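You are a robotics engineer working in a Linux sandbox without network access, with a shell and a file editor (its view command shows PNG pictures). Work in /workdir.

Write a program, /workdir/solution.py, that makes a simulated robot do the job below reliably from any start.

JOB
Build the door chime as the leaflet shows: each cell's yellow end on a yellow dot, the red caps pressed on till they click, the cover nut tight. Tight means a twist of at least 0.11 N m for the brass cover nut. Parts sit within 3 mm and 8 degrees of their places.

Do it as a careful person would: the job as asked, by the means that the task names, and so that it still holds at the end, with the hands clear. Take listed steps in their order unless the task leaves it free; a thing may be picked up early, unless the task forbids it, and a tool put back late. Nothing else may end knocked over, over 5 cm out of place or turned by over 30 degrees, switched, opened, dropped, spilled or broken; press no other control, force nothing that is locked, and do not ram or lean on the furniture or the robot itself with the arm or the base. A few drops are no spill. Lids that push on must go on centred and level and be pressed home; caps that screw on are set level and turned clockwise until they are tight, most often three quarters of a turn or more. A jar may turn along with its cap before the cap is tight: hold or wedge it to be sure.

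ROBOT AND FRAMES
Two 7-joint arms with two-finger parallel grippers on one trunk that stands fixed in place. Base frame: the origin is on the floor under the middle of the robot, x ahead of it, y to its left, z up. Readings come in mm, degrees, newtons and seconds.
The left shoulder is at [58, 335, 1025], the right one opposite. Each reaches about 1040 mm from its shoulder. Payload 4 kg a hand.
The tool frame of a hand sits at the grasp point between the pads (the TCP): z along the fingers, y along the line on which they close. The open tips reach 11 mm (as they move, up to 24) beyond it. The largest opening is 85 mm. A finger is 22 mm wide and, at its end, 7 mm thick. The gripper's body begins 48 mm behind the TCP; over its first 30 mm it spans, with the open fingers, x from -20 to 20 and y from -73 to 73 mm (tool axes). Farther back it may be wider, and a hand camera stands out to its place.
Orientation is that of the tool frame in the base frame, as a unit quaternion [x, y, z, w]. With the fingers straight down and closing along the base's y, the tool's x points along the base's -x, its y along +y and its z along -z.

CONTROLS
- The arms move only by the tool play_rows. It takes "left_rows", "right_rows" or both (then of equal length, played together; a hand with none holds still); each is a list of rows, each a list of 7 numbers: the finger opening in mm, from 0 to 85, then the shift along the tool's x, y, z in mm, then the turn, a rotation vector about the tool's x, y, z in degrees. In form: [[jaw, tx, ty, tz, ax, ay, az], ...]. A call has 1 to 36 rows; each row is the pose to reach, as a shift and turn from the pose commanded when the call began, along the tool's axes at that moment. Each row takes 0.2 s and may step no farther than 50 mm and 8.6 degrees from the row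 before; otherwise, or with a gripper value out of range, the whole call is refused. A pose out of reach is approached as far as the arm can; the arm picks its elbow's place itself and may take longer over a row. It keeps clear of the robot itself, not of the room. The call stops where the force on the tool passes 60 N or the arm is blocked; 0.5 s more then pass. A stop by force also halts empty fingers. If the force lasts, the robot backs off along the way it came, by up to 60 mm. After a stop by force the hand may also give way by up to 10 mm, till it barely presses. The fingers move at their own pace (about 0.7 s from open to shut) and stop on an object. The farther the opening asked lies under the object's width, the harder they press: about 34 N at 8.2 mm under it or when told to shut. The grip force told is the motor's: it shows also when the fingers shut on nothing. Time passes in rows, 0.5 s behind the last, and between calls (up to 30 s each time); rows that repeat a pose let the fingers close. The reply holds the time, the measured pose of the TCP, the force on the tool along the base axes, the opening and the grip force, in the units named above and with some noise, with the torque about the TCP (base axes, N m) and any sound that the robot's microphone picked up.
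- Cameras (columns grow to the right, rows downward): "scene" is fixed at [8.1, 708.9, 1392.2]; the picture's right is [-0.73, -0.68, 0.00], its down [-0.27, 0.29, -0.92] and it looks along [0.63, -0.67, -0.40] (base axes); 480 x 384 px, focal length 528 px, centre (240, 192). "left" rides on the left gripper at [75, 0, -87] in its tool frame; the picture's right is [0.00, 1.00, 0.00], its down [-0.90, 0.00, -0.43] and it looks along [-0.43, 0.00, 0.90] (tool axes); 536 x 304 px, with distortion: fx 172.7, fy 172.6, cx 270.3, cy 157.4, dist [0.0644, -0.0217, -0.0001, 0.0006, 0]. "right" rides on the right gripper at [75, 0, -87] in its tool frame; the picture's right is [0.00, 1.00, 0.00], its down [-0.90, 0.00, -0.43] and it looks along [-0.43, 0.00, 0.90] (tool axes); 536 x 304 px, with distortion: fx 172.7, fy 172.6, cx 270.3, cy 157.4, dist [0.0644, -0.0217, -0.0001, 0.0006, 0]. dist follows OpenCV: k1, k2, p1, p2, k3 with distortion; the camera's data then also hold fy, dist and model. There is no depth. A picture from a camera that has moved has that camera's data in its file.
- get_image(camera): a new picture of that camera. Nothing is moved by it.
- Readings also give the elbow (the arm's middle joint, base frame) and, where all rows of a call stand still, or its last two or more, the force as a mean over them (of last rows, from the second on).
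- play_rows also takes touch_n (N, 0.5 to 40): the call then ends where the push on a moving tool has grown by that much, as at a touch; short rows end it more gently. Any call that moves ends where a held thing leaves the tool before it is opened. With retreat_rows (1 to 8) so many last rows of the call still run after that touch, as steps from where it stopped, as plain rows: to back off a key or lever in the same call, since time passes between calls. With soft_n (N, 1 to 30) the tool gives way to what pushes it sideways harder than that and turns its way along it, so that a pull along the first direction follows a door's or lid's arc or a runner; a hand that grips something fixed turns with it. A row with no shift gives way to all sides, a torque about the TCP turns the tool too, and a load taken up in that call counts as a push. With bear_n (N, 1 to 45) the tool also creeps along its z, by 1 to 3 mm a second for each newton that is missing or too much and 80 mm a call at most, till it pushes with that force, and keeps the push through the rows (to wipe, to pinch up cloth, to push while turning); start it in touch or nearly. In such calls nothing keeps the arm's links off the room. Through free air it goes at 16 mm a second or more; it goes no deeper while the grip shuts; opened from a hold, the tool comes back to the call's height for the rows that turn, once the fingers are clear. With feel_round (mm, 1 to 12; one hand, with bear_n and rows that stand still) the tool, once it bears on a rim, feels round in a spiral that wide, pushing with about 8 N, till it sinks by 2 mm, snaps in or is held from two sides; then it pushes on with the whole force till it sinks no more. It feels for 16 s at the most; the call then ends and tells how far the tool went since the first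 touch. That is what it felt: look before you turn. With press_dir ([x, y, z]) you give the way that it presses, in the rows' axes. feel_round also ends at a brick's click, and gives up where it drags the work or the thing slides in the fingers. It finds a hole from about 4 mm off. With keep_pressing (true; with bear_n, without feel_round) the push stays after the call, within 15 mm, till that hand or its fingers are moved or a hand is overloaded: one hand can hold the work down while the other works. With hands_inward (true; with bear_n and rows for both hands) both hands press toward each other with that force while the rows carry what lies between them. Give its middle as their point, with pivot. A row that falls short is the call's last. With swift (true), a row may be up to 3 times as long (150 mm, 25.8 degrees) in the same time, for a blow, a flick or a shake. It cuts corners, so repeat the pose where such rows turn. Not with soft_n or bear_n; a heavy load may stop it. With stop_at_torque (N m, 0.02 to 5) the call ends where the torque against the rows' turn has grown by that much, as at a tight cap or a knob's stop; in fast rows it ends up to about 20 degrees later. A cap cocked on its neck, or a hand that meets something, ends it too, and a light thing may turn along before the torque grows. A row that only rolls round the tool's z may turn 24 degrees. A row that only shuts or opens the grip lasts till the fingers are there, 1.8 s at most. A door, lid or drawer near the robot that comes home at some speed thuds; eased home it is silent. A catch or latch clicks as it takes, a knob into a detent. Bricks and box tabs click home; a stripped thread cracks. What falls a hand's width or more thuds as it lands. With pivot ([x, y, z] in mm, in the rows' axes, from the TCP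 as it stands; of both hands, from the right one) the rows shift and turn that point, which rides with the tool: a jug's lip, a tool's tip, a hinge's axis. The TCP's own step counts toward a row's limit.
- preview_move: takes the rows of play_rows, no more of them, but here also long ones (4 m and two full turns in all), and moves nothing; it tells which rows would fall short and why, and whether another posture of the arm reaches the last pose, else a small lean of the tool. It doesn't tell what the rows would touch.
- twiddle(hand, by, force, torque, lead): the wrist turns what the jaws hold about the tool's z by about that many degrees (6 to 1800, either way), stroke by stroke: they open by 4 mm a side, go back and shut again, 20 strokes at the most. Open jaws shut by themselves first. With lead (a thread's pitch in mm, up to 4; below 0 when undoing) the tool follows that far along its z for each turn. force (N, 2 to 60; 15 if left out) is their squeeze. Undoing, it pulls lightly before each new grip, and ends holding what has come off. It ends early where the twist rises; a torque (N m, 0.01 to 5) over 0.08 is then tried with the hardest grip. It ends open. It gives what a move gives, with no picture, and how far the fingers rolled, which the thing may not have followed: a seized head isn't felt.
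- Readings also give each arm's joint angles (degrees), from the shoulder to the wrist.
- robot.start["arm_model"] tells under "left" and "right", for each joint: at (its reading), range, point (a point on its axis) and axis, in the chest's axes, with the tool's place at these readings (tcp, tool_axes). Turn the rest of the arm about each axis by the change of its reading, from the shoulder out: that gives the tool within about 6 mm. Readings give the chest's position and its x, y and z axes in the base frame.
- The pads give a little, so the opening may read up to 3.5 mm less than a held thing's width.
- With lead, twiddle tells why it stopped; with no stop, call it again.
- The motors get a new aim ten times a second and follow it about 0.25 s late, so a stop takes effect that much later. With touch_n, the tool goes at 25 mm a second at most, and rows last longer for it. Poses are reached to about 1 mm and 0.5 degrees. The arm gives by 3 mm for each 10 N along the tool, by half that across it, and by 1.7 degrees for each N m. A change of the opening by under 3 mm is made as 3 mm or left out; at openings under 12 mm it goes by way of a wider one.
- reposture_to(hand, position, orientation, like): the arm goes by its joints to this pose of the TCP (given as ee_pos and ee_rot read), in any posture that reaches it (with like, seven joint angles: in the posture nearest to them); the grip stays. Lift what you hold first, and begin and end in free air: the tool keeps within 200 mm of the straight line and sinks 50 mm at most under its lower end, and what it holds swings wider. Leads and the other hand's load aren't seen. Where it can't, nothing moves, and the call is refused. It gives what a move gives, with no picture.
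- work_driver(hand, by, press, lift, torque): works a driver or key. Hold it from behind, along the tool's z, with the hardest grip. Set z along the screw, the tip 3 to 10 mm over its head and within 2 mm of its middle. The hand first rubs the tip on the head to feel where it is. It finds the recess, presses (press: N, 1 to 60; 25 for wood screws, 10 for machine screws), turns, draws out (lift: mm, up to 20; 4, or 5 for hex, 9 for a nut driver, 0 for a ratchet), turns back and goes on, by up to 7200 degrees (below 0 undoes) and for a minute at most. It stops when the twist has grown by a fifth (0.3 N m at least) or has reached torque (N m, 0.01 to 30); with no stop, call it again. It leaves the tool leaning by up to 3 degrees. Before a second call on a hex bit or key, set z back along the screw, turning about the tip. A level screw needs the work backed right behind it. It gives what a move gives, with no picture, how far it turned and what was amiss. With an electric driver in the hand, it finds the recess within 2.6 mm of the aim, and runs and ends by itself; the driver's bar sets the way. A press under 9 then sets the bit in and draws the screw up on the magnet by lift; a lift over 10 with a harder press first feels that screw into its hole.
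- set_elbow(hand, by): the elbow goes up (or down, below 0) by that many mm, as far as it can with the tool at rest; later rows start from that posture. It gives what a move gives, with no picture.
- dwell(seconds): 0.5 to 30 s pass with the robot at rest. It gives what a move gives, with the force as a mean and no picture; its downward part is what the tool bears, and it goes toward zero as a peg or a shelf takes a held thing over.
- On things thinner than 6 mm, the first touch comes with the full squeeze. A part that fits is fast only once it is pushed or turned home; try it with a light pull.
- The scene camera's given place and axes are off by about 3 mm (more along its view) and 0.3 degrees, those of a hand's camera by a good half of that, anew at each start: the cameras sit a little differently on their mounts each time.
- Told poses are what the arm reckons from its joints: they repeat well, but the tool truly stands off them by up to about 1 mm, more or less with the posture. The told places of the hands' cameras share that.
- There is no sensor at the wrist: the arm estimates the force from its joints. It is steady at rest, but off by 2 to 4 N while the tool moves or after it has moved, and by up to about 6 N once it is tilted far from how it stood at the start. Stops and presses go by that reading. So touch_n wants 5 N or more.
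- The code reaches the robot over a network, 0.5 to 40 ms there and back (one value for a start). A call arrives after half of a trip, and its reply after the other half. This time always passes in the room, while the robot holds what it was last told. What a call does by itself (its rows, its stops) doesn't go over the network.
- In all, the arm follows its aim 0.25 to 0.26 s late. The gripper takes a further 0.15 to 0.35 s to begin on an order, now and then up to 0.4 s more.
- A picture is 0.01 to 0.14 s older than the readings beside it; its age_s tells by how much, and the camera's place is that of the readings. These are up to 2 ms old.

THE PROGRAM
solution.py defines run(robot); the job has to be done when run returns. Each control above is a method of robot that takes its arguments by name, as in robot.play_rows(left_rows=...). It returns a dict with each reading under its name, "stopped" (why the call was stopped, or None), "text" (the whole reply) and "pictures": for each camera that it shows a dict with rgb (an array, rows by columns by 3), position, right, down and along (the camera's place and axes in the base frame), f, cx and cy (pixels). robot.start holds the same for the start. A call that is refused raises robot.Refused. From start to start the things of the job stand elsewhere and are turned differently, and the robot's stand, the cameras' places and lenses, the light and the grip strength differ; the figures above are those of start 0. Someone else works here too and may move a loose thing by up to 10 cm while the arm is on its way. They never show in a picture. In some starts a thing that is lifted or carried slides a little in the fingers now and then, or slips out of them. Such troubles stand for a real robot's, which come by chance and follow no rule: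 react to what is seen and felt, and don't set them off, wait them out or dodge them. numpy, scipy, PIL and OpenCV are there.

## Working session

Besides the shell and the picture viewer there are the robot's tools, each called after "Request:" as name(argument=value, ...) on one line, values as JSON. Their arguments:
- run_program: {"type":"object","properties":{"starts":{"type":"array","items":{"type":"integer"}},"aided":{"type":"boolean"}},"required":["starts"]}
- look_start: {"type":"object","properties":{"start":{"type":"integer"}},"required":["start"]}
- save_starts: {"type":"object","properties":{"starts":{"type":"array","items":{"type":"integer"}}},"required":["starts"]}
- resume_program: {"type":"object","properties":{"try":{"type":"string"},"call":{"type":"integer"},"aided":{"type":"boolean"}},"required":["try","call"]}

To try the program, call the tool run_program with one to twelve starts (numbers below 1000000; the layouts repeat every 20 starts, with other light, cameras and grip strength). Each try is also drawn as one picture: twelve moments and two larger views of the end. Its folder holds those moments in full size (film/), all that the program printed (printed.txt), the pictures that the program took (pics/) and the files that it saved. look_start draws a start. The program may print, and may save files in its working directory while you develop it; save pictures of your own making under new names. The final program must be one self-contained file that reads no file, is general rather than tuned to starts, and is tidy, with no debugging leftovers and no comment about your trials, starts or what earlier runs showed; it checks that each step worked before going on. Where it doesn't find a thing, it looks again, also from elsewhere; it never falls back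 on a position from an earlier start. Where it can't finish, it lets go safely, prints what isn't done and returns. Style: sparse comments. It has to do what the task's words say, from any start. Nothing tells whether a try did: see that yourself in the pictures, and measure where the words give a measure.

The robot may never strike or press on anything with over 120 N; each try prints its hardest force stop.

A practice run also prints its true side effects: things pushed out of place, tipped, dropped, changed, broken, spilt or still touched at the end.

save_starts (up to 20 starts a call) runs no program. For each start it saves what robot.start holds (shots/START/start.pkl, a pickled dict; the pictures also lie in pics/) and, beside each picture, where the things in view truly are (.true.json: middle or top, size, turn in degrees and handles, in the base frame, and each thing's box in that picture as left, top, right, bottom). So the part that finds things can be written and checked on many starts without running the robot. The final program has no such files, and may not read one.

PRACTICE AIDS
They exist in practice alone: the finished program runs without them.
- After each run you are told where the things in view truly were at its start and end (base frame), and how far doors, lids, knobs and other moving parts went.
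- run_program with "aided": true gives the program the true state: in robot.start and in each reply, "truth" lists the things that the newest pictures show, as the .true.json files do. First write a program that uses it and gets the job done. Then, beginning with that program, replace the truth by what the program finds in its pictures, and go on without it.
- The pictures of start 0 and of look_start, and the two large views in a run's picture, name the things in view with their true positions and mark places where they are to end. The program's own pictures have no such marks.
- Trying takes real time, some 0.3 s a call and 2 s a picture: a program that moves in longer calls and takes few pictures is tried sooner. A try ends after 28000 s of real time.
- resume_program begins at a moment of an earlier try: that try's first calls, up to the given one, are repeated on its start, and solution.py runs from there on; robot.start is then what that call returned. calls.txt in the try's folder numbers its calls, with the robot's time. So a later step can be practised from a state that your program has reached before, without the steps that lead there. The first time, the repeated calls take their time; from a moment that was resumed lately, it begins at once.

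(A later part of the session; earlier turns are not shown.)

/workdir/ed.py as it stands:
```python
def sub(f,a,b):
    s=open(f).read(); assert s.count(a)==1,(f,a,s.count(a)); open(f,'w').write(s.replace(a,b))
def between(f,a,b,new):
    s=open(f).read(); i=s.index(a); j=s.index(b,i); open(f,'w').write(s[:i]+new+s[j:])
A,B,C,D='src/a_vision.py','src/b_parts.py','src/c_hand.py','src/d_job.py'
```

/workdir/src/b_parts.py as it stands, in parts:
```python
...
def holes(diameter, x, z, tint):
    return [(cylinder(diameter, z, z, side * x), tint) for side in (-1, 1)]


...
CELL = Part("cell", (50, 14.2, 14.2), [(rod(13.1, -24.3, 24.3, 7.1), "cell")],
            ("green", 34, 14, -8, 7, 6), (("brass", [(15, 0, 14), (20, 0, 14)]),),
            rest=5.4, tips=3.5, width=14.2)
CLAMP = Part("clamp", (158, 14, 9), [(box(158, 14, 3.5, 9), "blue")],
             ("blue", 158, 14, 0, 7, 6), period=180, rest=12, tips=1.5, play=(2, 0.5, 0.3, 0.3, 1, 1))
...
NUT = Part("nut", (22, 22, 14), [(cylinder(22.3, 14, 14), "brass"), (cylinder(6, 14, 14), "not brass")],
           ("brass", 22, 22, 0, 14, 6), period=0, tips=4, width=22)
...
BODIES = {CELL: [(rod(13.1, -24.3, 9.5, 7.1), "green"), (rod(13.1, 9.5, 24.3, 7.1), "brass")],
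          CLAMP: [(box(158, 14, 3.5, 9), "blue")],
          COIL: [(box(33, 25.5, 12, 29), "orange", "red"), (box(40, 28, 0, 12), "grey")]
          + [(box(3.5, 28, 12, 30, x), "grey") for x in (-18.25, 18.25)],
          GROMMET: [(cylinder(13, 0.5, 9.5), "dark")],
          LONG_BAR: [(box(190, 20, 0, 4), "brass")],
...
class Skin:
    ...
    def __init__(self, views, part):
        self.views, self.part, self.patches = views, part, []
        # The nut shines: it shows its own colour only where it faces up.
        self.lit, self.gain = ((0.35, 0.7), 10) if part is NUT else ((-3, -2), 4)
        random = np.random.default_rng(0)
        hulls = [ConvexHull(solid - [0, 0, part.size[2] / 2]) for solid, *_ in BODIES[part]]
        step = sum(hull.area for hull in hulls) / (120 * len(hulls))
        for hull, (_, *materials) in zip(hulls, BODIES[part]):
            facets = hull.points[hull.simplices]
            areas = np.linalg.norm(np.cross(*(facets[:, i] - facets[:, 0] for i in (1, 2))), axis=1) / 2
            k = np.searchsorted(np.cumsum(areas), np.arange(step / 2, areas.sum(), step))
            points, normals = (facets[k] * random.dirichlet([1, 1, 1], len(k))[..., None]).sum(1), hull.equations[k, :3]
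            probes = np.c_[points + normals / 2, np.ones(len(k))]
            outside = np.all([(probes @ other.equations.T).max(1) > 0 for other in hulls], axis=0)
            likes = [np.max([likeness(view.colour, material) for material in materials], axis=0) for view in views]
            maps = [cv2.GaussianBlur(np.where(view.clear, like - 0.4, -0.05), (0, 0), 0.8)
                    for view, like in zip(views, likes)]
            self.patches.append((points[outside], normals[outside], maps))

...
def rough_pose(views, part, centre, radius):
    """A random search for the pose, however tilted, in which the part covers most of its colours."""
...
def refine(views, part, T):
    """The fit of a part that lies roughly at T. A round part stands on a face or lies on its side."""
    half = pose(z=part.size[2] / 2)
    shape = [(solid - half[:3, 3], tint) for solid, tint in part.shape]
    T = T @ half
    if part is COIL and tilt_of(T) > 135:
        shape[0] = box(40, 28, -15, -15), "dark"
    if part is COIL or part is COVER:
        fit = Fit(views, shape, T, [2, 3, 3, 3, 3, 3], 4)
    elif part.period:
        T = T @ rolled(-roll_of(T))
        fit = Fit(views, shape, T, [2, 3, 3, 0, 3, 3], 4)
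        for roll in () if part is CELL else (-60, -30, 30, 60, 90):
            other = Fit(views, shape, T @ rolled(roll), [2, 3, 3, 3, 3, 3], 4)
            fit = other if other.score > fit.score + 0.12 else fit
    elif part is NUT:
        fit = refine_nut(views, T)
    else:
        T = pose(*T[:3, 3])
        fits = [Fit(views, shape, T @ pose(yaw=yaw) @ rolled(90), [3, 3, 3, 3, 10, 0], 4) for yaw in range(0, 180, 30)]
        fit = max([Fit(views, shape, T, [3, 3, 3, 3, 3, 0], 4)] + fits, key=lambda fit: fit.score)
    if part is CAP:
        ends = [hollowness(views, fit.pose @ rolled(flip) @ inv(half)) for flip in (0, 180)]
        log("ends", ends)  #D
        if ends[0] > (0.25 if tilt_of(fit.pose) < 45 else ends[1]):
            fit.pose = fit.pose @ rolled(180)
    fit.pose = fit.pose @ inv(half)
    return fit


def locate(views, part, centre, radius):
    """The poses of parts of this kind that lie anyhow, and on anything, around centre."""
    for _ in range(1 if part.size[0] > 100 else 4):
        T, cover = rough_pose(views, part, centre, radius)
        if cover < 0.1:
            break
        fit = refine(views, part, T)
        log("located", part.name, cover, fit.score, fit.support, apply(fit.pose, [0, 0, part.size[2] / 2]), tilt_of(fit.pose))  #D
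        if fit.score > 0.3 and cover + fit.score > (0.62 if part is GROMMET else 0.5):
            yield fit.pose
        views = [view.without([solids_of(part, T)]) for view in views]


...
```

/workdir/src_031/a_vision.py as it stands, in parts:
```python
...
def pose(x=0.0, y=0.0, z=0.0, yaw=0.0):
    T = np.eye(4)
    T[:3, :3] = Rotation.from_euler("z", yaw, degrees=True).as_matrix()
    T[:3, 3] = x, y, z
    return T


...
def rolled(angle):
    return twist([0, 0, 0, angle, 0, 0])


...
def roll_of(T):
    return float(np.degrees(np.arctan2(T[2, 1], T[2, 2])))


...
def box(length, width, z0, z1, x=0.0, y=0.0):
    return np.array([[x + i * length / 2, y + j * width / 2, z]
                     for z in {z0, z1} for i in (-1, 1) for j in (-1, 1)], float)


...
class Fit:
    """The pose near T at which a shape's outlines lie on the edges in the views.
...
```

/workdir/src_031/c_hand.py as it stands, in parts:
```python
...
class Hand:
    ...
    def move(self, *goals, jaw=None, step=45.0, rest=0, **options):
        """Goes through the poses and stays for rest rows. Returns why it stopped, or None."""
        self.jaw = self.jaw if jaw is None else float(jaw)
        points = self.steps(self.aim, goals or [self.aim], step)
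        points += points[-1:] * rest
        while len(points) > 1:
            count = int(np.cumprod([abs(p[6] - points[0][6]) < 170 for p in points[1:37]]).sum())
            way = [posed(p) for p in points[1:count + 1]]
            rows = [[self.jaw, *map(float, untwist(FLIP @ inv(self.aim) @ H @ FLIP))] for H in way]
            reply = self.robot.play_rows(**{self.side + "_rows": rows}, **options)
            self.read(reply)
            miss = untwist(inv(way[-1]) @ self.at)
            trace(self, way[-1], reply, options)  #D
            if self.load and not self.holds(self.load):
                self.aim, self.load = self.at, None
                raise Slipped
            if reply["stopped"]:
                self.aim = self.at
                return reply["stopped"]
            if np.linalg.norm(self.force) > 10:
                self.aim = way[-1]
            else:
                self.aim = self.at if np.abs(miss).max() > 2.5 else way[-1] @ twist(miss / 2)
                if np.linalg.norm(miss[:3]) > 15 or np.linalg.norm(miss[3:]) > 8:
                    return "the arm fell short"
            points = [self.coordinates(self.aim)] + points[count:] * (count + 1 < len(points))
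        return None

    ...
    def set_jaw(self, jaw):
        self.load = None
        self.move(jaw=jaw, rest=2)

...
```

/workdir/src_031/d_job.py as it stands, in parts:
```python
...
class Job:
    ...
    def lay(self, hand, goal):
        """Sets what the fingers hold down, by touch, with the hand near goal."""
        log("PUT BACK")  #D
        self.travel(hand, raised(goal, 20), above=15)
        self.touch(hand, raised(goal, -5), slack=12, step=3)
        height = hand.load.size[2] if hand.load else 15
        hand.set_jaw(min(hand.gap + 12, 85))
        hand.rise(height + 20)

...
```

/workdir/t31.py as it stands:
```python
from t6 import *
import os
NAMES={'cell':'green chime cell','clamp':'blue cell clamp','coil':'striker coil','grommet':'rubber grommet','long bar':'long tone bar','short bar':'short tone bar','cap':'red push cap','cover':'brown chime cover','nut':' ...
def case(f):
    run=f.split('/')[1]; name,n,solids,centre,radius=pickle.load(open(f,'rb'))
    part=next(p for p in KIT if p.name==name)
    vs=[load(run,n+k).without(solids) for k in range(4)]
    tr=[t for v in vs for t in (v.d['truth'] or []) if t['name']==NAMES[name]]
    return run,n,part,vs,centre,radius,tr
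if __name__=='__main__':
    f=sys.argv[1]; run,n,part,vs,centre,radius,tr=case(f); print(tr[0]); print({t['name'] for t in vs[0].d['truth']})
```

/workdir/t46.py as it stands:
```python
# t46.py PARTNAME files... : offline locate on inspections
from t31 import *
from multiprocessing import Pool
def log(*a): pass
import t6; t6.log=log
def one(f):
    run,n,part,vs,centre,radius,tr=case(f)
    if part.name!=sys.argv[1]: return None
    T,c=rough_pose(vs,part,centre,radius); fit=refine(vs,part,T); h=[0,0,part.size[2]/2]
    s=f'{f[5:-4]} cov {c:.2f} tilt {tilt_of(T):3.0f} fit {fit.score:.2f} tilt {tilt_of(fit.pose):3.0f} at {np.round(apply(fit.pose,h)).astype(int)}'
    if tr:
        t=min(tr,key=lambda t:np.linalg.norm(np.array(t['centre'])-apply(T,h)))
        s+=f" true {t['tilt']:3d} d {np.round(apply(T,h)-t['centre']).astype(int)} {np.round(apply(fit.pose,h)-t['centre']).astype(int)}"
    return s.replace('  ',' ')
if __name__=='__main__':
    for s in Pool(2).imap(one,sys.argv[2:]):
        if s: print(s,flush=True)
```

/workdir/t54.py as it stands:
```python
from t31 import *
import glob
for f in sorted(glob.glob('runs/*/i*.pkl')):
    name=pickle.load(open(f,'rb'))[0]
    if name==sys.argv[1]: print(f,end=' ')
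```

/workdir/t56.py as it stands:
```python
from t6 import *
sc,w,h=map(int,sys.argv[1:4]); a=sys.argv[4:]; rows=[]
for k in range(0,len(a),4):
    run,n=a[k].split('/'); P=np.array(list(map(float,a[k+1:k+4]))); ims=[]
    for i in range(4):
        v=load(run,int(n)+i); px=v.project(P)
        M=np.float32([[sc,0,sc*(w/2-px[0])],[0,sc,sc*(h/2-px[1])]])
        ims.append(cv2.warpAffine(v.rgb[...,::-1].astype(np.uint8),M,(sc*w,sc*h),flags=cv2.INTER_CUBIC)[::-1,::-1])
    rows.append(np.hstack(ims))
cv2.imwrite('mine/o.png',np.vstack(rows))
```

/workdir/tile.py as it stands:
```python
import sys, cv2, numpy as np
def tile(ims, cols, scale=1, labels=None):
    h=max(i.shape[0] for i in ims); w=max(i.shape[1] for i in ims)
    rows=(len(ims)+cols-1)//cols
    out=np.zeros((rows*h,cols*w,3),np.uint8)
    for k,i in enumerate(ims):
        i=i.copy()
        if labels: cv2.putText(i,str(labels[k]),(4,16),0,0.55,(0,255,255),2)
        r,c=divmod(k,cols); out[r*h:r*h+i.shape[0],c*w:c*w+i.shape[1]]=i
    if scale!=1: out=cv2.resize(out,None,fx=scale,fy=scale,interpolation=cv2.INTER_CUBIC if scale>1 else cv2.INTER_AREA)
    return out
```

```bash
cd /workdir && cat > t58.py <<'E'
from t31 import *
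from multiprocessing import Pool
def log(*a): pass
import t6; t6.log=log
def one(f):
    run,n,part,vs,centre,radius,tr=case('runs/'+f+'.pkl')
    T,c=rough_pose(vs,part,centre,radius); half=pose(z=part.size[2]/2); T=T@half; T=T@rolled(-roll_of(T))
    t=min(tr,key=lambda t:np.linalg.norm(np.array(t['centre'])-T[:3,3]))
    s=f"{f} true {t['tilt']}"
    L=part.size[0]; x=56 if L>160 else 40
    for nm,shape in (('top',[(so-half[:3,3],ti) for so,ti in part.shape]),('box',[(box(L,20,-2,2),'brass')]+holes(6.5,x,2,'not brass'))):
        s+='\n   '+nm
        for roll in (0,-60,-30,30,60,90):
            fit=Fit(vs,shape,T@rolled(roll),[3,5,5,10,3,3],6); fit=Fit(vs,shape,fit.pose,[3,5,5,10,3,3],4)
            s+=f' | {fit.score:.2f} r{roll_of(fit.pose):.0f} d{np.linalg.norm(fit.pose[:3,3]-t["centre"]):.0f}'
    return s
if __name__=='__main__':
    for s in Pool(2).imap(one,sys.argv[1:]): print(s,flush=True)
E
python3 t58.py 031_start4/i0{77,81,85,89} 031_start4/i1{02,31} 023_start3/i0{91,65,69} 024_start9/i0{66,74} 031_start5/i105 031_start6/i085 023_start7/i195 024_start3/i058
```

```text
031_start4/i077 true 35
   top | 0.49 r28 d5 | 0.49 r27 d5 | 0.48 r27 d5 | 0.48 r28 d5 | 0.49 r27 d5 | 0.25 r130 d21
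   box | 0.52 r36 d4 | 0.52 r34 d4 | 0.52 r35 d4 | 0.53 r36 d4 | 0.53 r36 d4 | 0.22 r118 d22
031_start4/i081 true 35
   top | 0.50 r27 d4 | 0.50 r27 d4 | 0.50 r27 d4 | 0.49 r27 d4 | 0.50 r27 d4 | 0.49 r27 d4
   box | 0.53 r37 d3 | 0.53 r37 d3 | 0.53 r37 d3 | 0.53 r37 d3 | 0.53 r37 d3 | 0.53 r37 d3
031_start4/i085 true 39
   top | 0.52 r-25 d4 | 0.52 r-25 d4 | 0.52 r-25 d4 | 0.52 r-24 d4 | 0.52 r-24 d4 | 0.50 r153 d3
   box | 0.54 r-39 d3 | 0.55 r-39 d3 | 0.55 r-39 d3 | 0.55 r-39 d3 | 0.55 r-39 d3 | 0.49 r141 d3
031_start4/i089 true 60
   top | 0.38 r52 d8 | 0.29 r20 d11 | 0.36 r52 d10 | 0.40 r51 d8 | 0.40 r51 d8 | 0.36 r88 d11
   box | 0.43 r65 d8 | 0.24 r-17 d10 | 0.25 r15 d10 | 0.43 r66 d9 | 0.43 r66 d9 | 0.38 r93 d10
031_start4/i102 true 60
   top | 0.51 r42 d18 | 0.50 r-72 d4 | 0.50 r42 d18 | 0.29 r39 d7 | 0.47 r65 d16 | 0.58 r88 d8
   box | 0.51 r54 d18 | 0.29 r-91 d9 | 0.27 r-58 d13 | 0.51 r54 d18 | 0.33 r68 d10 | 0.30 r87 d8
031_start4/i131 true 60
   top | 0.44 r58 d8 | 0.47 r-67 d5 | 0.47 r-67 d5 | 0.44 r60 d9 | 0.44 r60 d9 | 0.53 r89 d9
   box | 0.46 r66 d9 | 0.46 r-82 d6 | 0.43 r66 d9 | 0.46 r66 d10 | 0.46 r67 d10 | 0.33 r90 d8
023_start3/i091 true 31
   top | 0.57 r17 d2 | 0.58 r17 d2 | 0.58 r17 d2 | 0.58 r17 d2 | 0.58 r17 d2 | 0.25 r104 d15
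   box | 0.60 r26 d1 | 0.60 r26 d1 | 0.60 r26 d1 | 0.60 r26 d1 | 0.60 r26 d1 | 0.30 r70 d5
023_start3/i065 true 163
   top | 0.72 r-10 d2 | 0.72 r-10 d2 | 0.72 r-10 d2 | 0.73 r-10 d2 | 0.73 r-10 d2 | 0.26 r67 d5
   box | 0.76 r-14 d1 | 0.76 r-14 d1 | 0.76 r-14 d1 | 0.76 r-14 d1 | 0.76 r-14 d1 | 0.77 r-11 d1
023_start3/i069 true 180
   top | 0.85 r-1 d1 | 0.85 r-1 d1 | 0.85 r-1 d1 | 0.85 r-1 d1 | 0.85 r-1 d1 | 0.85 r178 d3
   box | 0.84 r3 d1 | 0.84 r3 d1 | 0.84 r3 d1 | 0.85 r3 d1 | 0.85 r3 d1 | 0.47 r112 d9
024_start9/i066 true 163
   top | 0.67 r12 d2 | 0.67 r13 d2 | 0.67 r13 d2 | 0.67 r13 d2 | 0.68 r13 d2 | 0.40 r104 d14
   box | 0.68 r21 d1 | 0.69 r21 d1 | 0.68 r21 d1 | 0.68 r21 d1 | 0.69 r22 d1 | 0.15 r62 d5
024_start9/i074 true 180
   top | 0.66 r-1 d2 | 0.66 r-1 d2 | 0.66 r-1 d2 | 0.65 r-1 d2 | 0.66 r-1 d2 | 0.62 r3 d2
   box | 0.70 r-1 d1 | 0.71 r-2 d1 | 0.71 r-1 d1 | 0.70 r-1 d1 | 0.70 r-0 d1 | 0.06 r107 d8
031_start5/i105 true 0
   top | 0.62 r5 d2 | 0.62 r5 d2 | 0.62 r5 d2 | 0.62 r5 d2 | 0.62 r5 d2 | 0.37 r130 d9
   box | 0.60 r4 d1 | 0.59 r3 d1 | 0.60 r3 d1 | 0.59 r3 d1 | 0.59 r4 d1 | 0.21 r81 d6
031_start6/i085 true 0
   top | 0.61 r-2 d2 | 0.60 r-2 d2 | 0.61 r-2 d2 | 0.61 r-2 d2 | 0.60 r-2 d2 | 0.20 r89 d6
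   box | 0.66 r-2 d1 | 0.66 r-2 d1 | 0.66 r-2 d1 | 0.66 r-2 d1 | 0.66 r-2 d1 | 0.26 r74 d10
023_start7/i195 true 0
   top | 0.67 r-0 d2 | 0.67 r-0 d2 | 0.67 r-0 d2 | 0.67 r-0 d2 | 0.67 r-0 d2 | 0.67 r178 d3
   box | 0.69 r5 d2 | 0.70 r5 d1 | 0.70 r5 d2 | 0.70 r5 d2 | 0.69 r5 d2 | 0.35 r104 d12
024_start3/i058 true 24
   top | 0.75 r-1 d2 | 0.75 r-1 d2 | 0.75 r-1 d2 | 0.75 r-1 d2 | 0.35 r57 d7 | 0.15 r90 d3
   box | 0.74 r-2 d1 | 0.72 r-4 d1 | 0.71 r-4 d1 | 0.74 r-2 d1 | 0.74 r-2 d1 | 0.25 r90 d3
```

```bash
cd /workdir && python3 t54.py clamp > clamp_cases.txt; python3 t57.py $(cat clamp_cases.txt) > clamp_base.txt; python3 - <<'E'
from ed import *
between(B,"    elif part.period:\n        T = T @ rolled(-roll_of(T))","    elif part is NUT:\n        fit = refine_nut","""    elif part is CELL:
        fit = Fit(views, shape, T @ rolled(-roll_of(T)), [2, 3, 3, 0, 3, 3], 4)
    elif part.period:
        shape[0] = BODIES[part][0][0] - half[:3, 3], shape[0][1]
        spread = [3, 5, 5, 10, 3, 3]
        starts = [Fit(views, shape, T @ rolled(roll - roll_of(T)), spread).pose for roll in (0, -60, 60, 90)]
        fit = max((Fit(views, shape, P, spread, 4) for P in starts), key=lambda fit: fit.score - abs(roll_of(fit.pose)) / 900)
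""")
sub(B,"""        # The nut shines: it shows its own colour only where it faces up.
        self.lit, self.gain = ((0.35, 0.7), 10) if part is NUT else ((-3, -2), 4)
""","""        # Brass shines: it shows its own colour only where it faces up.
        self.lit = (0.35, 0.7) if part.patch[0] == "brass" else (-3, -2)
        self.gain = 10 if part is NUT else 4
""")
sub(C,"self.jaw = self.jaw if jaw is None else float(jaw)","self.jaw = self.jaw if jaw is None else float(np.clip(jaw, 0, 85))")
sub(D,"hand.set_jaw(min(hand.gap + 12, 85))","hand.set_jaw(hand.gap + 12)")
E
grep -n "def between" -A8 ed.py; sed -n '/^def refine(/,/^def locate/p' src/b_parts.py; python3 t57.py $(cat bar_cases.txt) > bar_new.txt; python3 t57.py $(cat clamp_cases.txt) > clamp_new.txt; paste <(cut -d' ' -f1-4 bar_base.txt) <(cut -d' ' -f4- bar_new.txt) | grep -v '^[^ ]* . cov 0.00.0.00'; paste clamp_base.txt <(cut -d' ' -f4- clamp_new.txt)
```

```text
3:def between(f,a,b,new):
4-    s=open(f).read(); i=s.index(a); j=s.index(b,i); open(f,'w').write(s[:i]+new+s[j:])
5-A,B,C,D='src/a_vision.py','src/b_parts.py','src/c_hand.py','src/d_job.py'
def refine(views, part, T):
    """The fit of a part that lies roughly at T. A round part stands on a face or lies on its side."""
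    half = pose(z=part.size[2] / 2)
    shape = [(solid - half[:3, 3], tint) for solid, tint in part.shape]
    T = T @ half
    if part is COIL and tilt_of(T) > 135:
        shape[0] = box(40, 28, -15, -15), "dark"
    if part is COIL or part is COVER:
        fit = Fit(views, shape, T, [2, 3, 3, 3, 3, 3], 4)
    elif part is CELL:
        fit = Fit(views, shape, T @ rolled(-roll_of(T)), [2, 3, 3, 0, 3, 3], 4)
    elif part.period:
        shape[0] = BODIES[part][0][0] - half[:3, 3], shape[0][1]
        spread = [3, 5, 5, 10, 3, 3]
        starts = [Fit(views, shape, T @ rolled(roll - roll_of(T)), spread).pose for roll in (0, -60, 60, 90)]
        fit = max((Fit(views, shape, P, spread, 4) for P in starts), key=lambda fit: fit.score - abs(roll_of(fit.pose)) / 900)
    elif part is NUT:
        fit = refine_nut(views, T)
    else:
        T = pose(*T[:3, 3])
        fits = [Fit(views, shape, T @ pose(yaw=yaw) @ rolled(90), [3, 3, 3, 3, 10, 0], 4) for yaw in range(0, 180, 30)]
        fit = max([Fit(views, shape, T, [3, 3, 3, 3, 3, 0], 4)] + fits, key=lambda fit: fit.score)
    if part is CAP:
        ends = [hollowness(views, fit.pose @ rolled(flip) @ inv(half)) for flip in (0, 180)]
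        log("ends", ends)  #D
        if ends[0] > (0.25 if tilt_of(fit.pose) < 45 else ends[1]):
            fit.pose = fit.pose @ rolled(180)
    fit.pose = fit.pose @ inv(half)
    return fit


def locate(views, part, centre, radius):
023_start3/i065 l cov 0.82	0.81 t 4 fit 0.76 t 14 true 17 d [-1 0 0]
023_start3/i069 l cov 0.33	0.33 t 4 fit 0.85 t 3 true  0 d [-1 0 0]
023_start3/i074 l cov 0.28	0.29 t 1 fit 0.88 t 5 true  0 d [-1 0 0]
023_start7/i088 l cov 0.66	0.66 t 16 fit 0.79 t 7 true  1 d [1 1 0]
023_start7/i092 l cov 0.59	0.60 t 7 fit 0.73 t 1 true  1 d [1 1 1]
023_start7/i096 l cov 0.30	0.31 t 2 fit 0.74 t 7 true  0 d [-1 1 0]
023_start7/i109 l cov 0.05	0.04 t 45 fit 0.73 t 4 true  0 d [0 0 1]
023_start7/i113 l cov 0.28	0.28 t 0 fit 0.79 t 11 true  0 d [-1 1 0]
023_start7/i117 l cov 0.00	0.05 t 32 fit 0.36 t 43 true  0 d [ -1 -77 38]
023_start7/i121 l cov 0.27	0.27 t 2 fit 0.86 t 10 true  0 d [-2 1 1]
023_start7/i125 l cov 0.28	0.29 t 10 fit 0.80 t 5 true  0 d [-1 1 0]
023_start7/i142 l cov 0.12	0.13 t 20 fit 0.69 t 6 true  0 d [-1 0 1]
023_start7/i146 l cov 0.10	0.11 t 20 fit 0.72 t 8 true  0 d [-1 1 0]
023_start7/i150 l cov 0.00	0.01 t 46 fit 0.29 t 47 true  0 d [ -33 -180  68]
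023_start7/i154 l cov 0.32	0.34 t 1 fit 0.83 t 11 true  0 d [-2 1 1]
023_start7/i158 l cov 0.25	0.26 t 15 fit 0.76 t 0 true  0 d [-1 1 0]
023_start7/i175 l cov 0.00	0.01 t 80 fit 0.07 t 32 true  0 d [ 170 -255  49]
023_start7/i179 l cov 0.31	0.33 t 0 fit 0.79 t 10 true  0 d [-1 1 1]
023_start7/i183 l cov 0.29	0.29 t 8 fit 0.79 t 5 true  0 d [-1 1 0]
023_start7/i187 l cov 0.10	0.07 t 45 fit 0.78 t 7 true  0 d [-1 0 2]
023_start7/i191 l cov 0.22	0.22 t 0 fit 0.88 t 10 true  0 d [-2 0 1]
023_start7/i195 l cov 0.29	0.30 t 6 fit 0.70 t 5 true  0 d [-1 1 0]
023_start7/i199 l cov 0.00	0.01 t 46 fit 0.22 t 18 true  0 d [ -28 -196 125]
024_start3/i058 l cov 0.35	0.35 t 24 fit 0.74 t 24 true 24 d [-1 0 -1]
024_start3/i062 l cov 0.70	0.70 t 23 fit 0.79 t 24 true 24 d [-1 -1 0]
024_start3/i066 l cov 0.61	0.61 t 6 fit 0.87 t 1 true  0 d [-1 0 0]
024_start9/i066 l cov 0.85	0.83 t 8 fit 0.69 t 22 true 17 d [ 0 0 -1]
024_start9/i070 l cov 0.85	0.84 t 7 fit 0.69 t 19 true 17 d [ 0 0 -1]
024_start9/i074 l cov 0.70	0.68 t 7 fit 0.71 t 1 true  0 d [-1 0 -1]
031_start3/i049 l cov 0.44	0.44 t 15 fit 0.81 t 14 true 14 d [-1 0 0]
031_start3/i053 l cov 0.71	0.71 t 12 fit 0.92 t 14 true 14 d [-1 0 0]
031_start3/i057 l cov 0.61	0.61 t 9 fit 0.84 t 1 true  0 d [ 0 -1 1]
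031_start4/i077 l cov 0.48	0.51 t 15 fit 0.53 t 37 true 35 d [ 0 -2 -3]
031_start4/i081 l cov 0.56	0.56 t 14 fit 0.54 t 38 true 35 d [ 0 -2 -3]
031_start4/i085 l cov 0.49	0.50 t 21 fit 0.55 t 39 true 39 d [ 0 -2 -2]
031_start4/i089 l cov 0.03	0.08 t 84 fit 0.45 t 72 true 60 d [-7 -1 1]
031_start4/i102 l cov 0.09	0.11 t 75 fit 0.30 t 68 true 60 d [-1 20 6]
031_start4/i106 l cov 0.00	0.02 t 89 fit 0.28 t 44 true 60 d [ -9 224  0]
031_start4/i110 l cov 0.10	0.10 t 81 fit 0.47 t 64 true 60 d [-1 -1 0]
031_start4/i118 l cov 0.00	0.02 t 70 fit 0.25 t 56 true 60 d [-19 -93 12]
031_start4/i131 l cov 0.12	0.13 t 74 fit 0.52 t 72 true 60 d [-2 -1 -2]
031_start4/i135 l cov 0.06	0.10 t 89 fit 0.46 t 73 true 60 d [-7 0 1]
031_start4/i139 l cov 0.00	0.04 t 71 fit 0.29 t 57 true 60 d [ 6 58 5]
031_start4/i143 l cov 0.05	0.07 t 77 fit 0.48 t 84 true 60 d [ -6 -10  1]
031_start4/i164 l cov 0.04	0.07 t 76 fit 0.30 t 57 true 60 d [ 9 79 6]
031_start4/i172 l cov 0.10	0.11 t 71 fit 0.50 t 78 true 60 d [-6 1 -1]
031_start5/i105 l cov 0.75	0.73 t 4 fit 0.60 t 4 true  0 d [ 0 -1 0]
031_start5/i109 l cov 0.66	0.65 t 7 fit 0.65 t 2 true  0 d [0 0 0]
031_start7/i076 l cov 0.64	0.65 t 14 fit 0.76 t 16 true 15 d [0 1 1]
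031_start7/i080 l cov 0.73	0.74 t 14 fit 0.73 t 16 true 15 d [0 0 1]
031_start7/i084 l cov 0.59	0.59 t 6 fit 0.76 t 8 true  0 d [1 1 0]
023_start3/i081 s cov 0.67	0.67 t 3 fit 0.85 t 4 true  0 d [0 0 0]
023_start3/i085 s cov 0.60	0.58 t 8 fit 0.81 t 0 true  0 d [ 0 -1 0]
023_start3/i091 s cov 0.67	0.67 t 13 fit 0.60 t 28 true 31 d [ 0 0 -1]
023_start3/i095 s cov 0.41	0.41 t 1 fit 0.92 t 6 true  0 d [-1 0 0]
023_start6/i086 s cov 0.68	0.67 t 13 fit 0.72 t 12 true 12 d [1 0 1]
023_start6/i090 s cov 0.81	0.82 t 12 fit 0.72 t 14 true 12 d [ 0 -1 0]
023_start6/i094 s cov 0.41	0.41 t 0 fit 0.72 t 7 true  0 d [ 0 -1 -1]
024_start3/i073 s cov 0.67	0.67 t 1 fit 0.87 t 5 true  0 d [-1 0 0]
024_start3/i077 s cov 0.59	0.58 t 7 fit 0.82 t 2 true  0 d [ 0 -1 1]
030_start55/i042 s cov 0.78	0.77 t 3 fit 0.71 t 3 at [ 499 -229 917]
031_start3/i064 s cov 0.72	0.72 t 4 fit 0.88 t 4 true  0 d [0 0 0]
031_start3/i068 s cov 0.59	0.59 t 5 fit 0.76 t 1 true  0 d [0 0 0]
031_start6/i081 s cov 0.81	0.79 t 1 fit 0.74 t 1 true  0 d [1 0 0]
031_start6/i085 s cov 0.69	0.68 t 7 fit 0.67 t 2 true  0 d [ 1 -1 -1]
031_start7/i091 s cov 0.67	0.68 t 4 fit 0.82 t 5 true  0 d [0 1 0]
031_start7/i095 s cov 0.51	0.52 t 10 fit 0.74 t 9 true  0 d [0 1 1]
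023_start0/i054 c cov 0.57 t 26 fit 0.91 t 0 true  0 d [-1 1 7]	0.57 t 26 fit 0.97 t 23 true  0 d [-1 1 8]
023_start0/i059 c cov 0.58 t 28 fit 0.90 t 0 true  0 d [-2 1 8]	0.58 t 28 fit 0.95 t 16 true  0 d [-1 1 8]
023_start0/i064 c cov 0.57 t 30 fit 0.86 t 0 true  0 d [-1 0 7]	0.57 t 30 fit 0.93 t 22 true  0 d [-1 0 9]
023_start0/i069 c cov 0.57 t 33 fit 0.89 t 0 true  0 d [-1 0 7]	0.57 t 33 fit 0.96 t 14 true  0 d [0 0 8]
023_start0/i074 c cov 0.57 t 32 fit 0.91 t 0 true  0 d [-1 0 8]	0.57 t 32 fit 0.94 t 14 true  0 d [0 0 9]
023_start0/i079 c cov 0.57 t 29 fit 0.86 t 0 true  0 d [-1 0 8]	0.57 t 29 fit 0.94 t 13 true  0 d [0 0 9]
023_start0/i084 c cov 0.57 t 40 fit 0.93 t 0 true  0 d [-1 0 8]	0.57 t 40 fit 0.95 t 14 true  0 d [-1 0 9]
023_start0/i089 c cov 0.56 t 34 fit 0.89 t 0 true  0 d [-1 0 8]	0.56 t 34 fit 0.94 t 14 true  0 d [-1 0 9]
023_start0/i094 c cov 0.56 t 28 fit 0.87 t 0 true  0 d [-1 0 7]	0.56 t 28 fit 0.95 t 14 true  0 d [0 0 9]
023_start0/i099 c cov 0.57 t 38 fit 0.89 t 0 true  0 d [-1 1 7]	0.57 t 38 fit 0.96 t 21 true  0 d [-1 1 9]
023_start0/i104 c cov 0.57 t 39 fit 0.88 t 0 true  0 d [-2 0 7]	0.57 t 39 fit 0.93 t 14 true  0 d [-1 0 8]
023_start0/i109 c cov 0.57 t 30 fit 0.88 t 0 true  0 d [-1 1 7]	0.57 t 30 fit 0.96 t 14 true  0 d [0 0 8]
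023_start1/i033 c cov 0.55 t 4 fit 0.87 t 1 true  2 d [1 1 0]	0.55 t 4 fit 0.89 t 9 true  2 d [1 1 0]
023_start1/i037 c cov 0.51 t 22 fit 0.83 t 1 true  2 d [1 1 0]	0.51 t 22 fit 0.84 t 3 true  2 d [1 1 0]
023_start1/i041 c cov 0.39 t 29 fit 0.95 t 0 true  0 d [0 0 1]	0.39 t 29 fit 0.97 t 8 true  0 d [1 1 1]
023_start1/i045 c cov 0.40 t 29 fit 0.96 t 0 true  0 d [1 0 1]	0.40 t 29 fit 0.97 t 9 true  0 d [1 0 1]
023_start1/i049 c cov 0.40 t 29 fit 0.94 t 0 true  0 d [0 0 0]	0.40 t 29 fit 0.96 t 10 true  0 d [1 0 1]
023_start2/i047 c cov 0.49 t 42 fit 0.81 t 1 true  6 d [ 0 -1 0]	0.49 t 42 fit 0.80 t 3 true  6 d [ 0 -1 0]
023_start2/i051 c cov 0.43 t 33 fit 0.86 t 0 true  6 d [ 0 -1 1]	0.43 t 33 fit 0.91 t 25 true  6 d [ 1 -1 1]
023_start2/i055 c cov 0.47 t 25 fit 0.83 t 2 true  2 d [ 0 -1 1]	0.47 t 25 fit 0.91 t 19 true  2 d [ 1 -1 1]
023_start2/i059 c cov 0.50 t 21 fit 0.82 t 2 true  2 d [ 0 -1 1]	0.50 t 21 fit 0.90 t 22 true  2 d [ 1 -1 1]
023_start2/i063 c cov 0.49 t 46 fit 0.81 t 2 true  2 d [ 1 -2 1]	0.49 t 46 fit 0.91 t 18 true  2 d [ 0 -2 1]
023_start2/i067 c cov 0.50 t 49 fit 0.85 t 2 true  2 d [ 0 -1 1]	0.50 t 49 fit 0.88 t 18 true  2 d [-1 -1 1]
023_start2/i071 c cov 0.32 t 63 fit 0.93 t 0 true  0 d [ 0 -1 1]	0.32 t 63 fit 0.98 t 24 true  0 d [-1 0 1]
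023_start2/i075 c cov 0.32 t 51 fit 0.98 t 0 true  0 d [ 1 -1 1]	0.32 t 51 fit 0.97 t 15 true  0 d [ 1 -1 1]
023_start2/i079 c cov 0.38 t 31 fit 0.98 t 0 true  0 d [ 1 -1 1]	0.38 t 31 fit 0.99 t 11 true  0 d [ 1 -1 1]
023_start2/i083 c cov 0.33 t 64 fit 0.98 t 0 true  0 d [ 1 -1 1]	0.33 t 64 fit 0.98 t 17 true  0 d [ 2 -1 1]
023_start2/i087 c cov 0.34 t 35 fit 0.90 t 0 true  0 d [ 0 -1 1]	0.34 t 35 fit 0.99 t 12 true  0 d [ 1 -1 1]
023_start2/i091 c cov 0.33 t 51 fit 0.91 t 0 true  0 d [ 0 -2 1]	0.33 t 51 fit 0.99 t 13 true  0 d [ 1 -1 1]
023_start4/i029 c cov 0.60 t 21 fit 0.85 t 1 true  2 d [ 0 -1 1]	0.60 t 21 fit 0.93 t 21 true  2 d [ 1 -1 1]
023_start4/i033 c cov 0.53 t 22 fit 0.89 t 1 true  2 d [ 0 -1 1]	0.53 t 22 fit 0.93 t 22 true  2 d [ 0 -1 1]
023_start4/i037 c cov 0.53 t 21 fit 0.81 t 1 true  2 d [1 0 1]	0.53 t 21 fit 0.88 t 23 true  2 d [ 1 -1 1]
023_start4/i041 c cov 0.58 t 30 fit 0.89 t 1 true  2 d [ 0 -1 1]	0.58 t 30 fit 0.94 t 20 true  2 d [ 1 -1 1]
023_start4/i045 c cov 0.53 t 48 fit 0.90 t 2 true  2 d [ 0 -1 1]	0.53 t 48 fit 0.91 t 16 true  2 d [-1 0 1]
023_start4/i049 c cov 0.56 t 21 fit 0.86 t 1 true  1 d [ 0 -2 1]	0.56 t 21 fit 0.89 t 17 true  1 d [ 0 -1 1]
023_start4/i053 c cov 0.53 t 21 fit 0.86 t 1 true  1 d [ 0 -1 1]	0.53 t 21 fit 0.87 t 18 true  1 d [ 0 -1 1]
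023_start4/i057 c cov 0.53 t 33 fit 0.97 t 0 true  0 d [1 0 2]	0.53 t 33 fit 0.97 t 12 true  0 d [1 0 2]
023_start4/i061 c cov 0.50 t 36 fit 0.96 t 0 true  0 d [0 0 1]	0.50 t 36 fit 0.96 t 11 true  0 d [1 0 1]
023_start4/i065 c cov 0.52 t 36 fit 0.87 t 0 true  0 d [ 0 -1 1]	0.52 t 36 fit 0.93 t 14 true  0 d [ 0 -1 1]
023_start4/i069 c cov 0.52 t 41 fit 0.91 t 0 true  0 d [ 1 -1 2]	0.52 t 41 fit 0.96 t 17 true  0 d [ 1 -1 2]
023_start4/i073 c cov 0.54 t 28 fit 0.97 t 0 true  0 d [ 1 -1 2]	0.54 t 28 fit 0.98 t 6 true  0 d [ 1 -1 2]
023_start5/i067 c cov 0.59 t 13 fit 0.91 t 32 true 14 d [0 0 3]	0.59 t 13 fit 0.91 t 33 true 14 d [0 0 3]
023_start5/i071 c cov 0.57 t 12 fit 0.93 t 33 true 14 d [0 0 1]	0.57 t 12 fit 0.92 t 33 true 14 d [0 0 1]
023_start5/i075 c cov 0.66 t 19 fit 0.92 t 26 true 10 d [0 0 1]	0.66 t 19 fit 0.91 t 24 true 10 d [0 0 1]
023_start5/i079 c cov 0.70 t 14 fit 0.85 t 9 true 10 d [-1 0 0]	0.70 t 14 fit 0.92 t 20 true 10 d [-1 0 0]
023_start5/i083 c cov 0.37 t 29 fit 0.98 t 0 true  0 d [0 0 1]	0.37 t 29 fit 0.98 t 7 true  0 d [0 0 1]
023_start5/i087 c cov 0.39 t 45 fit 0.95 t 1 true  0 d [-1 0 1]	0.39 t 45 fit 0.98 t 23 true  0 d [0 0 1]
023_start5/i091 c cov 0.42 t 43 fit 0.95 t 0 true  0 d [ 0 -1 1]	0.42 t 43 fit 0.98 t 13 true  0 d [ 0 -1 1]
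023_start6/i037 c cov 0.54 t 24 fit 0.91 t 26 true 11 d [ 0 -1 1]	0.54 t 24 fit 0.91 t 26 true 11 d [0 0 1]
023_start6/i041 c cov 0.70 t 27 fit 0.90 t 28 true 11 d [ 1 -1 1]	0.70 t 27 fit 0.89 t 26 true 11 d [ 1 -1 1]
023_start6/i045 c cov 0.65 t 38 fit 0.71 t 10 true 12 d [ 0 9 -1]	0.65 t 38 fit 0.75 t 16 true 12 d [ 0 0 -1]
023_start6/i049 c cov 0.63 t 33 fit 0.68 t 10 true 13 d [-1 9 -1]	0.63 t 33 fit 0.74 t 25 true 13 d [ 0 10 2]
023_start6/i053 c cov 0.70 t 32 fit 0.77 t 8 true 21 d [ 0 1 -3]	0.70 t 32 fit 0.81 t 15 true 21 d [-1 1 -2]
023_start6/i057 c cov 0.55 t 14 fit 0.98 t 0 true  0 d [0 0 0]	0.55 t 14 fit 0.97 t 20 true  0 d [-1 0 1]
023_start7/i033 c cov 0.57 t 36 fit 0.87 t 0 true  0 d [1 1 1]	0.57 t 36 fit 0.96 t 24 true  0 d [1 1 2]
023_start7/i037 c cov 0.49 t 44 fit 0.85 t 0 true  0 d [1 1 1]	0.49 t 44 fit 0.95 t 23 true  0 d [1 1 2]
024_start0/i028 c cov 0.59 t 28 fit 0.78 t 1 true  1 d [-1 2 1]	0.59 t 28 fit 0.87 t 16 true  1 d [0 2 1]
024_start0/i032 c cov 0.61 t 40 fit 0.86 t 21 true  1 d [-2 1 1]	0.61 t 40 fit 0.87 t 23 true  1 d [-1 1 1]
024_start0/i036 c cov 0.58 t 39 fit 0.86 t 0 true  0 d [-1 1 0]	0.58 t 39 fit 0.94 t 14 true  0 d [-1 1 1]
024_start4/i028 c cov 0.34 t 72 fit 0.67 t 67 true 90 d [ 1 -1 4]	0.34 t 72 fit 0.67 t 68 true 90 d [ 1 -1 4]
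024_start4/i032 c cov 0.35 t 63 fit 0.60 t 49 true 90 d [0 0 1]	0.35 t 63 fit 0.63 t 75 true 90 d [1 0 3]
031_start0/i028 c cov 0.66 t 32 fit 0.93 t 24 true  1 d [0 0 1]	0.66 t 32 fit 0.93 t 23 true  1 d [0 0 1]
031_start0/i032 c cov 0.61 t 42 fit 0.91 t 22 true  1 d [-1 0 1]	0.61 t 42 fit 0.90 t 22 true  1 d [0 0 2]
031_start0/i036 c cov 0.57 t 29 fit 0.88 t 0 true  0 d [-1 1 1]	0.57 t 29 fit 0.96 t 23 true  0 d [0 1 2]
031_start1/i033 c cov 0.60 t 3 fit 0.85 t 1 true  1 d [0 0 0]	0.60 t 3 fit 0.91 t 15 true  1 d [1 0 0]
031_start1/i037 c cov 0.51 t 46 fit 0.89 t 0 true  1 d [1 0 0]	0.51 t 46 fit 0.89 t 2 true  1 d [1 0 0]
031_start1/i041 c cov 0.52 t 29 fit 0.94 t 0 true  0 d [0 0 0]	0.52 t 29 fit 0.93 t 9 true  0 d [0 0 0]
031_start10/i028 c cov 0.58 t 37 fit 0.91 t 3 true  3 d [-1 -1 1]	0.58 t 37 fit 0.95 t 11 true  3 d [-1 -1 2]
031_start10/i032 c cov 0.57 t 37 fit 0.93 t 2 true  3 d [-2 -1 1]	0.57 t 37 fit 0.92 t 4 true  3 d [-1 -1 1]
031_start10/i036 c cov 0.55 t 32 fit 0.98 t 0 true  0 d [-2 -1 1]	0.55 t 32 fit 0.98 t 9 true  0 d [-2 -1 1]
031_start2/i054 c cov 0.60 t 29 fit 0.84 t 5 true 21 d [ 0 -3 -2]	0.60 t 29 fit 0.85 t 7 true 21 d [ 0 -3 -3]
031_start2/i058 c cov 0.68 t 29 fit 0.80 t 5 true 21 d [ 1 -1 -3]	0.68 t 29 fit 0.82 t 20 true 21 d [ 1 -1 -2]
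031_start2/i062 c cov 0.43 t 34 fit 0.99 t 0 true  0 d [ 0 -1 1]	0.43 t 34 fit 0.99 t 6 true  0 d [-1 -1 1]
031_start4/i029 c cov 0.62 t 33 fit 0.82 t 1 true  2 d [ 0 -1 0]	0.62 t 33 fit 0.90 t 20 true  2 d [ 1 -1 1]
031_start4/i033 c cov 0.54 t 41 fit 0.87 t 2 true  2 d [ 0 -1 0]	0.54 t 41 fit 0.90 t 20 true  2 d [ 0 -1 1]
031_start4/i037 c cov 0.52 t 23 fit 0.94 t 0 true  0 d [ 0 -1 1]	0.52 t 23 fit 0.94 t 4 true  0 d [ 0 -1 1]
031_start5/i062 c cov 0.58 t 30 fit 0.87 t 0 true  0 d [ 0 -1 0]	0.58 t 30 fit 0.97 t 23 true  0 d [0 0 2]
031_start5/i066 c cov 0.50 t 24 fit 0.97 t 0 true  0 d [ 0 -1 0]	0.50 t 24 fit 0.97 t 2 true  0 d [-1 -1 0]
031_start6/i045 c cov 0.67 t 27 fit 0.86 t 21 true 35 d [ 1 -2 -4]	0.67 t 27 fit 0.85 t 18 true 35 d [ 1 -2 -4]
031_start6/i049 c cov 0.74 t 27 fit 0.85 t 24 true 35 d [ 1 -1 -3]	0.74 t 27 fit 0.87 t 22 true 35 d [ 0 0 -4]
031_start6/i053 c cov 0.59 t 21 fit 0.97 t 0 true  0 d [0 0 0]	0.59 t 21 fit 0.97 t 2 true  0 d [0 0 0]
031_start7/i037 c cov 0.57 t 38 fit 0.84 t 0 true  0 d [1 1 1]	0.57 t 38 fit 0.94 t 24 true  0 d [2 1 2]
031_start7/i041 c cov 0.51 t 26 fit 0.84 t 0 true  0 d [1 0 1]	0.51 t 26 fit 0.95 t 24 true  0 d [2 0 2]
```

```bash
cd /workdir && python3 - <<'E'
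from ed import *
between(B,"    elif part is CELL:\n        fit = Fit(views, shape, T @ rolled(-roll","    elif part is NUT:\n        fit = refine_nut","""    elif part.period:
        T = T @ rolled(-roll_of(T))
        fit = Fit(views, shape, T, [2, 3, 3, 0, 3, 3], 4)
        if part is not CELL:
            shape[0] = BODIES[part][0][0] - half[:3, 3], shape[0][1]
            spread = [3, 5, 5, 10, 3, 3]
            starts = [Fit(views, shape, T @ rolled(roll), spread).pose for roll in (0, -60, 60, 90)]
            other = max((Fit(views, shape, P, spread, 4) for P in starts), key=lambda fit: fit.score)
            fit = other if other.score > fit.score + (0.13 if part is CLAMP else 0.05) else fit
""")
sub(B,"        if cover < 0.1:\n","        if cover < (0.06 if part.size[0] > 60 else 0.1):\n")
E
python3 t57.py $(cat bar_cases.txt) | awk '$4>0.05' | grep -v 'true 0' | head -40; awk '/STEP nut/{p=1} p' runs/031_start5/log.txt | head -150 | grep -v ' view \| at \[' | cut -c1-150; ls runs/031_start5/i* | tail -22 | tr '\n' ' '
```

```text
023_start3/i065 l cov 0.81 t 4 fit 0.76 t 14 true 17 d [-1 0 0]
023_start3/i069 l cov 0.33 t 4 fit 0.85 t 0 true  0 d [-1 0 -1]
023_start3/i074 l cov 0.29 t 1 fit 0.88 t 0 true  0 d [-1 -1 -1]
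023_start7/i088 l cov 0.66 t 16 fit 0.81 t 0 true  1 d [ 1 1 -1]
023_start7/i092 l cov 0.60 t 7 fit 0.74 t 1 true  1 d [ 1 1 -1]
023_start7/i096 l cov 0.31 t 2 fit 0.78 t 1 true  0 d [-1 1 -1]
023_start7/i113 l cov 0.28 t 0 fit 0.79 t 0 true  0 d [-1 1 -1]
023_start7/i121 l cov 0.27 t 2 fit 0.85 t 0 true  0 d [-1 1 -1]
023_start7/i125 l cov 0.29 t 10 fit 0.81 t 0 true  0 d [-1 1 -1]
023_start7/i142 l cov 0.13 t 20 fit 0.68 t 1 true  0 d [-1 2 -1]
023_start7/i146 l cov 0.11 t 20 fit 0.71 t 0 true  0 d [-1 2 -1]
023_start7/i154 l cov 0.34 t 1 fit 0.86 t 0 true  0 d [-2 1 -1]
023_start7/i158 l cov 0.26 t 15 fit 0.73 t 0 true  0 d [-1 1 -1]
023_start7/i179 l cov 0.33 t 0 fit 0.81 t 0 true  0 d [-1 1 -1]
023_start7/i183 l cov 0.29 t 8 fit 0.77 t 0 true  0 d [-1 1 -1]
023_start7/i187 l cov 0.07 t 45 fit 0.78 t 7 true  0 d [-1 0 2]
023_start7/i191 l cov 0.22 t 0 fit 0.94 t 0 true  0 d [-2 0 -1]
023_start7/i195 l cov 0.30 t 6 fit 0.67 t 0 true  0 d [-1 1 -1]
024_start3/i058 l cov 0.35 t 24 fit 0.75 t 24 true 24 d [-1 0 -2]
024_start3/i062 l cov 0.70 t 23 fit 0.82 t 24 true 24 d [-1 0 -2]
024_start3/i066 l cov 0.61 t 6 fit 0.89 t 0 true  0 d [-1 0 -2]
024_start9/i066 l cov 0.83 t 8 fit 0.69 t 22 true 17 d [ 0 0 -1]
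024_start9/i070 l cov 0.84 t 7 fit 0.69 t 19 true 17 d [ 0 0 -1]
024_start9/i074 l cov 0.68 t 7 fit 0.66 t 0 true  0 d [ 0 0 -2]
031_start3/i049 l cov 0.44 t 15 fit 0.86 t 14 true 14 d [-1 0 -1]
031_start3/i053 l cov 0.71 t 12 fit 0.90 t 14 true 14 d [-1 0 -1]
031_start3/i057 l cov 0.61 t 9 fit 0.88 t 0 true  0 d [ 0 -1 -1]
031_start4/i077 l cov 0.51 t 15 fit 0.53 t 37 true 35 d [ 0 -2 -3]
031_start4/i081 l cov 0.56 t 14 fit 0.54 t 38 true 35 d [ 0 -2 -3]
031_start4/i085 l cov 0.50 t 21 fit 0.55 t 39 true 39 d [ 0 -2 -2]
031_start4/i089 l cov 0.08 t 84 fit 0.45 t 72 true 60 d [-7 -1 1]
031_start4/i102 l cov 0.11 t 75 fit 0.30 t 68 true 60 d [-1 20 6]
031_start4/i110 l cov 0.10 t 81 fit 0.47 t 64 true 60 d [-1 -1 0]
031_start4/i131 l cov 0.13 t 74 fit 0.52 t 72 true 60 d [-2 -1 -2]
031_start4/i135 l cov 0.10 t 89 fit 0.46 t 73 true 60 d [-7 0 1]
031_start4/i143 l cov 0.07 t 77 fit 0.48 t 84 true 60 d [ -6 -10  1]
031_start4/i164 l cov 0.07 t 76 fit 0.31 t 82 true 60 d [ 2 72 4]
031_start4/i172 l cov 0.11 t 71 fit 0.50 t 78 true 60 d [-6 1 -1]
031_start5/i105 l cov 0.73 t 4 fit 0.61 t 0 true  0 d [-1 -2 -1]
031_start5/i109 l cov 0.65 t 7 fit 0.63 t 0 true  0 d [ 0 -1 -2]
[1435 c705] STEP nut
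[1435 c705] plan nut right 1.01 [346.97  81.12  -0.  ] [  0.     0.    27.86   0.     0.   -30.  ]
[1439 c707] seen [-3.17 -1.3   0.   -0.   -0.    0.  ] [0.7547169811320755]
[1447 c712] INJECT nut [347.99  43.94  53.02]
[1450 c713] SLIPPED nut
[1465 c721] located nut 0.51 0.24 40 [ 442.8  -425.88  912.65] 2.8
[1485 c732] stock nut []
[1497 c741] stock nut []
[1509 c749] chime [-0.14 -0.55  0.16] 0.92 715 [0.03 0.08 0.04] -0.05
[1560 c776] boss 0.01
[1560 c776] located nut 0.24 0.26 24 [364.66 342.81 922.95] 90.0
[1583 c786] located nut 0.74 0.3 54 [ 442.18 -425.27  912.61] 1.24
[1597 c794] located nut 0.66 0.28 49 [ 442.69 -425.52  916.31] 179.33
[1610 c804] stock nut []
[1621 c813] stock nut []
[1633 c821] chime [-0.08  0.03 -0.06] 0.91 689 [0.04 0.09 0.04] -0.03
[1646 c829] chime [0.18 0.6  0.14] 0.96 504 [0.17 0.09 0.06] 0.16
runs/031_start5/i144.pkl runs/031_start5/i152.pkl runs/031_start5/i165.pkl runs/031_start5/i169.pkl runs/031_start5/i173.pkl runs/031_start5/i177.pkl runs/031_start5/i181.pkl runs/031_start5/i185.pkl runs/031_start5/i198.pkl runs/031_start5/i202.pkl runs/031_start5/i206.pkl runs/031_start5/i210.pkl runs/031_start5/i214.pkl runs/031_start5/i218.pkl runs/031_start5/i222.pkl runs/031_start5/i235.pkl runs/031_start5/i239.pkl runs/031_start5/i243.pkl runs/031_start5/i247.pkl runs/031_start5/i251.pkl runs/031_start5/i255.pkl runs/031_start5/i259.pkl 
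```

```bash
cd /workdir && python3 t56.py 7 54 44 031_start5/152 444 -427 916 031_start5/181 444 -427 916 031_start5/185 444 -427 916; python3 t46.py nut runs/031_start5/i{152,181,185}.pkl
```

```text
031_start5/i152 cov 0.51 tilt 159 fit 0.24 tilt  3 at [ 443 -426 913] true 90 d [-2 1 -2] [-1 1 -3]
031_start5/i181 cov 0.74 tilt 179 fit 0.30 tilt  1 at [ 442 -425 913] true 90 d [-1 0 -2] [-2 2 -3]
031_start5/i185 cov 0.66 tilt 168 fit 0.28 tilt 179 at [ 443 -426 916] true 90 d [-2 0 -2] [-1 1 0]
```

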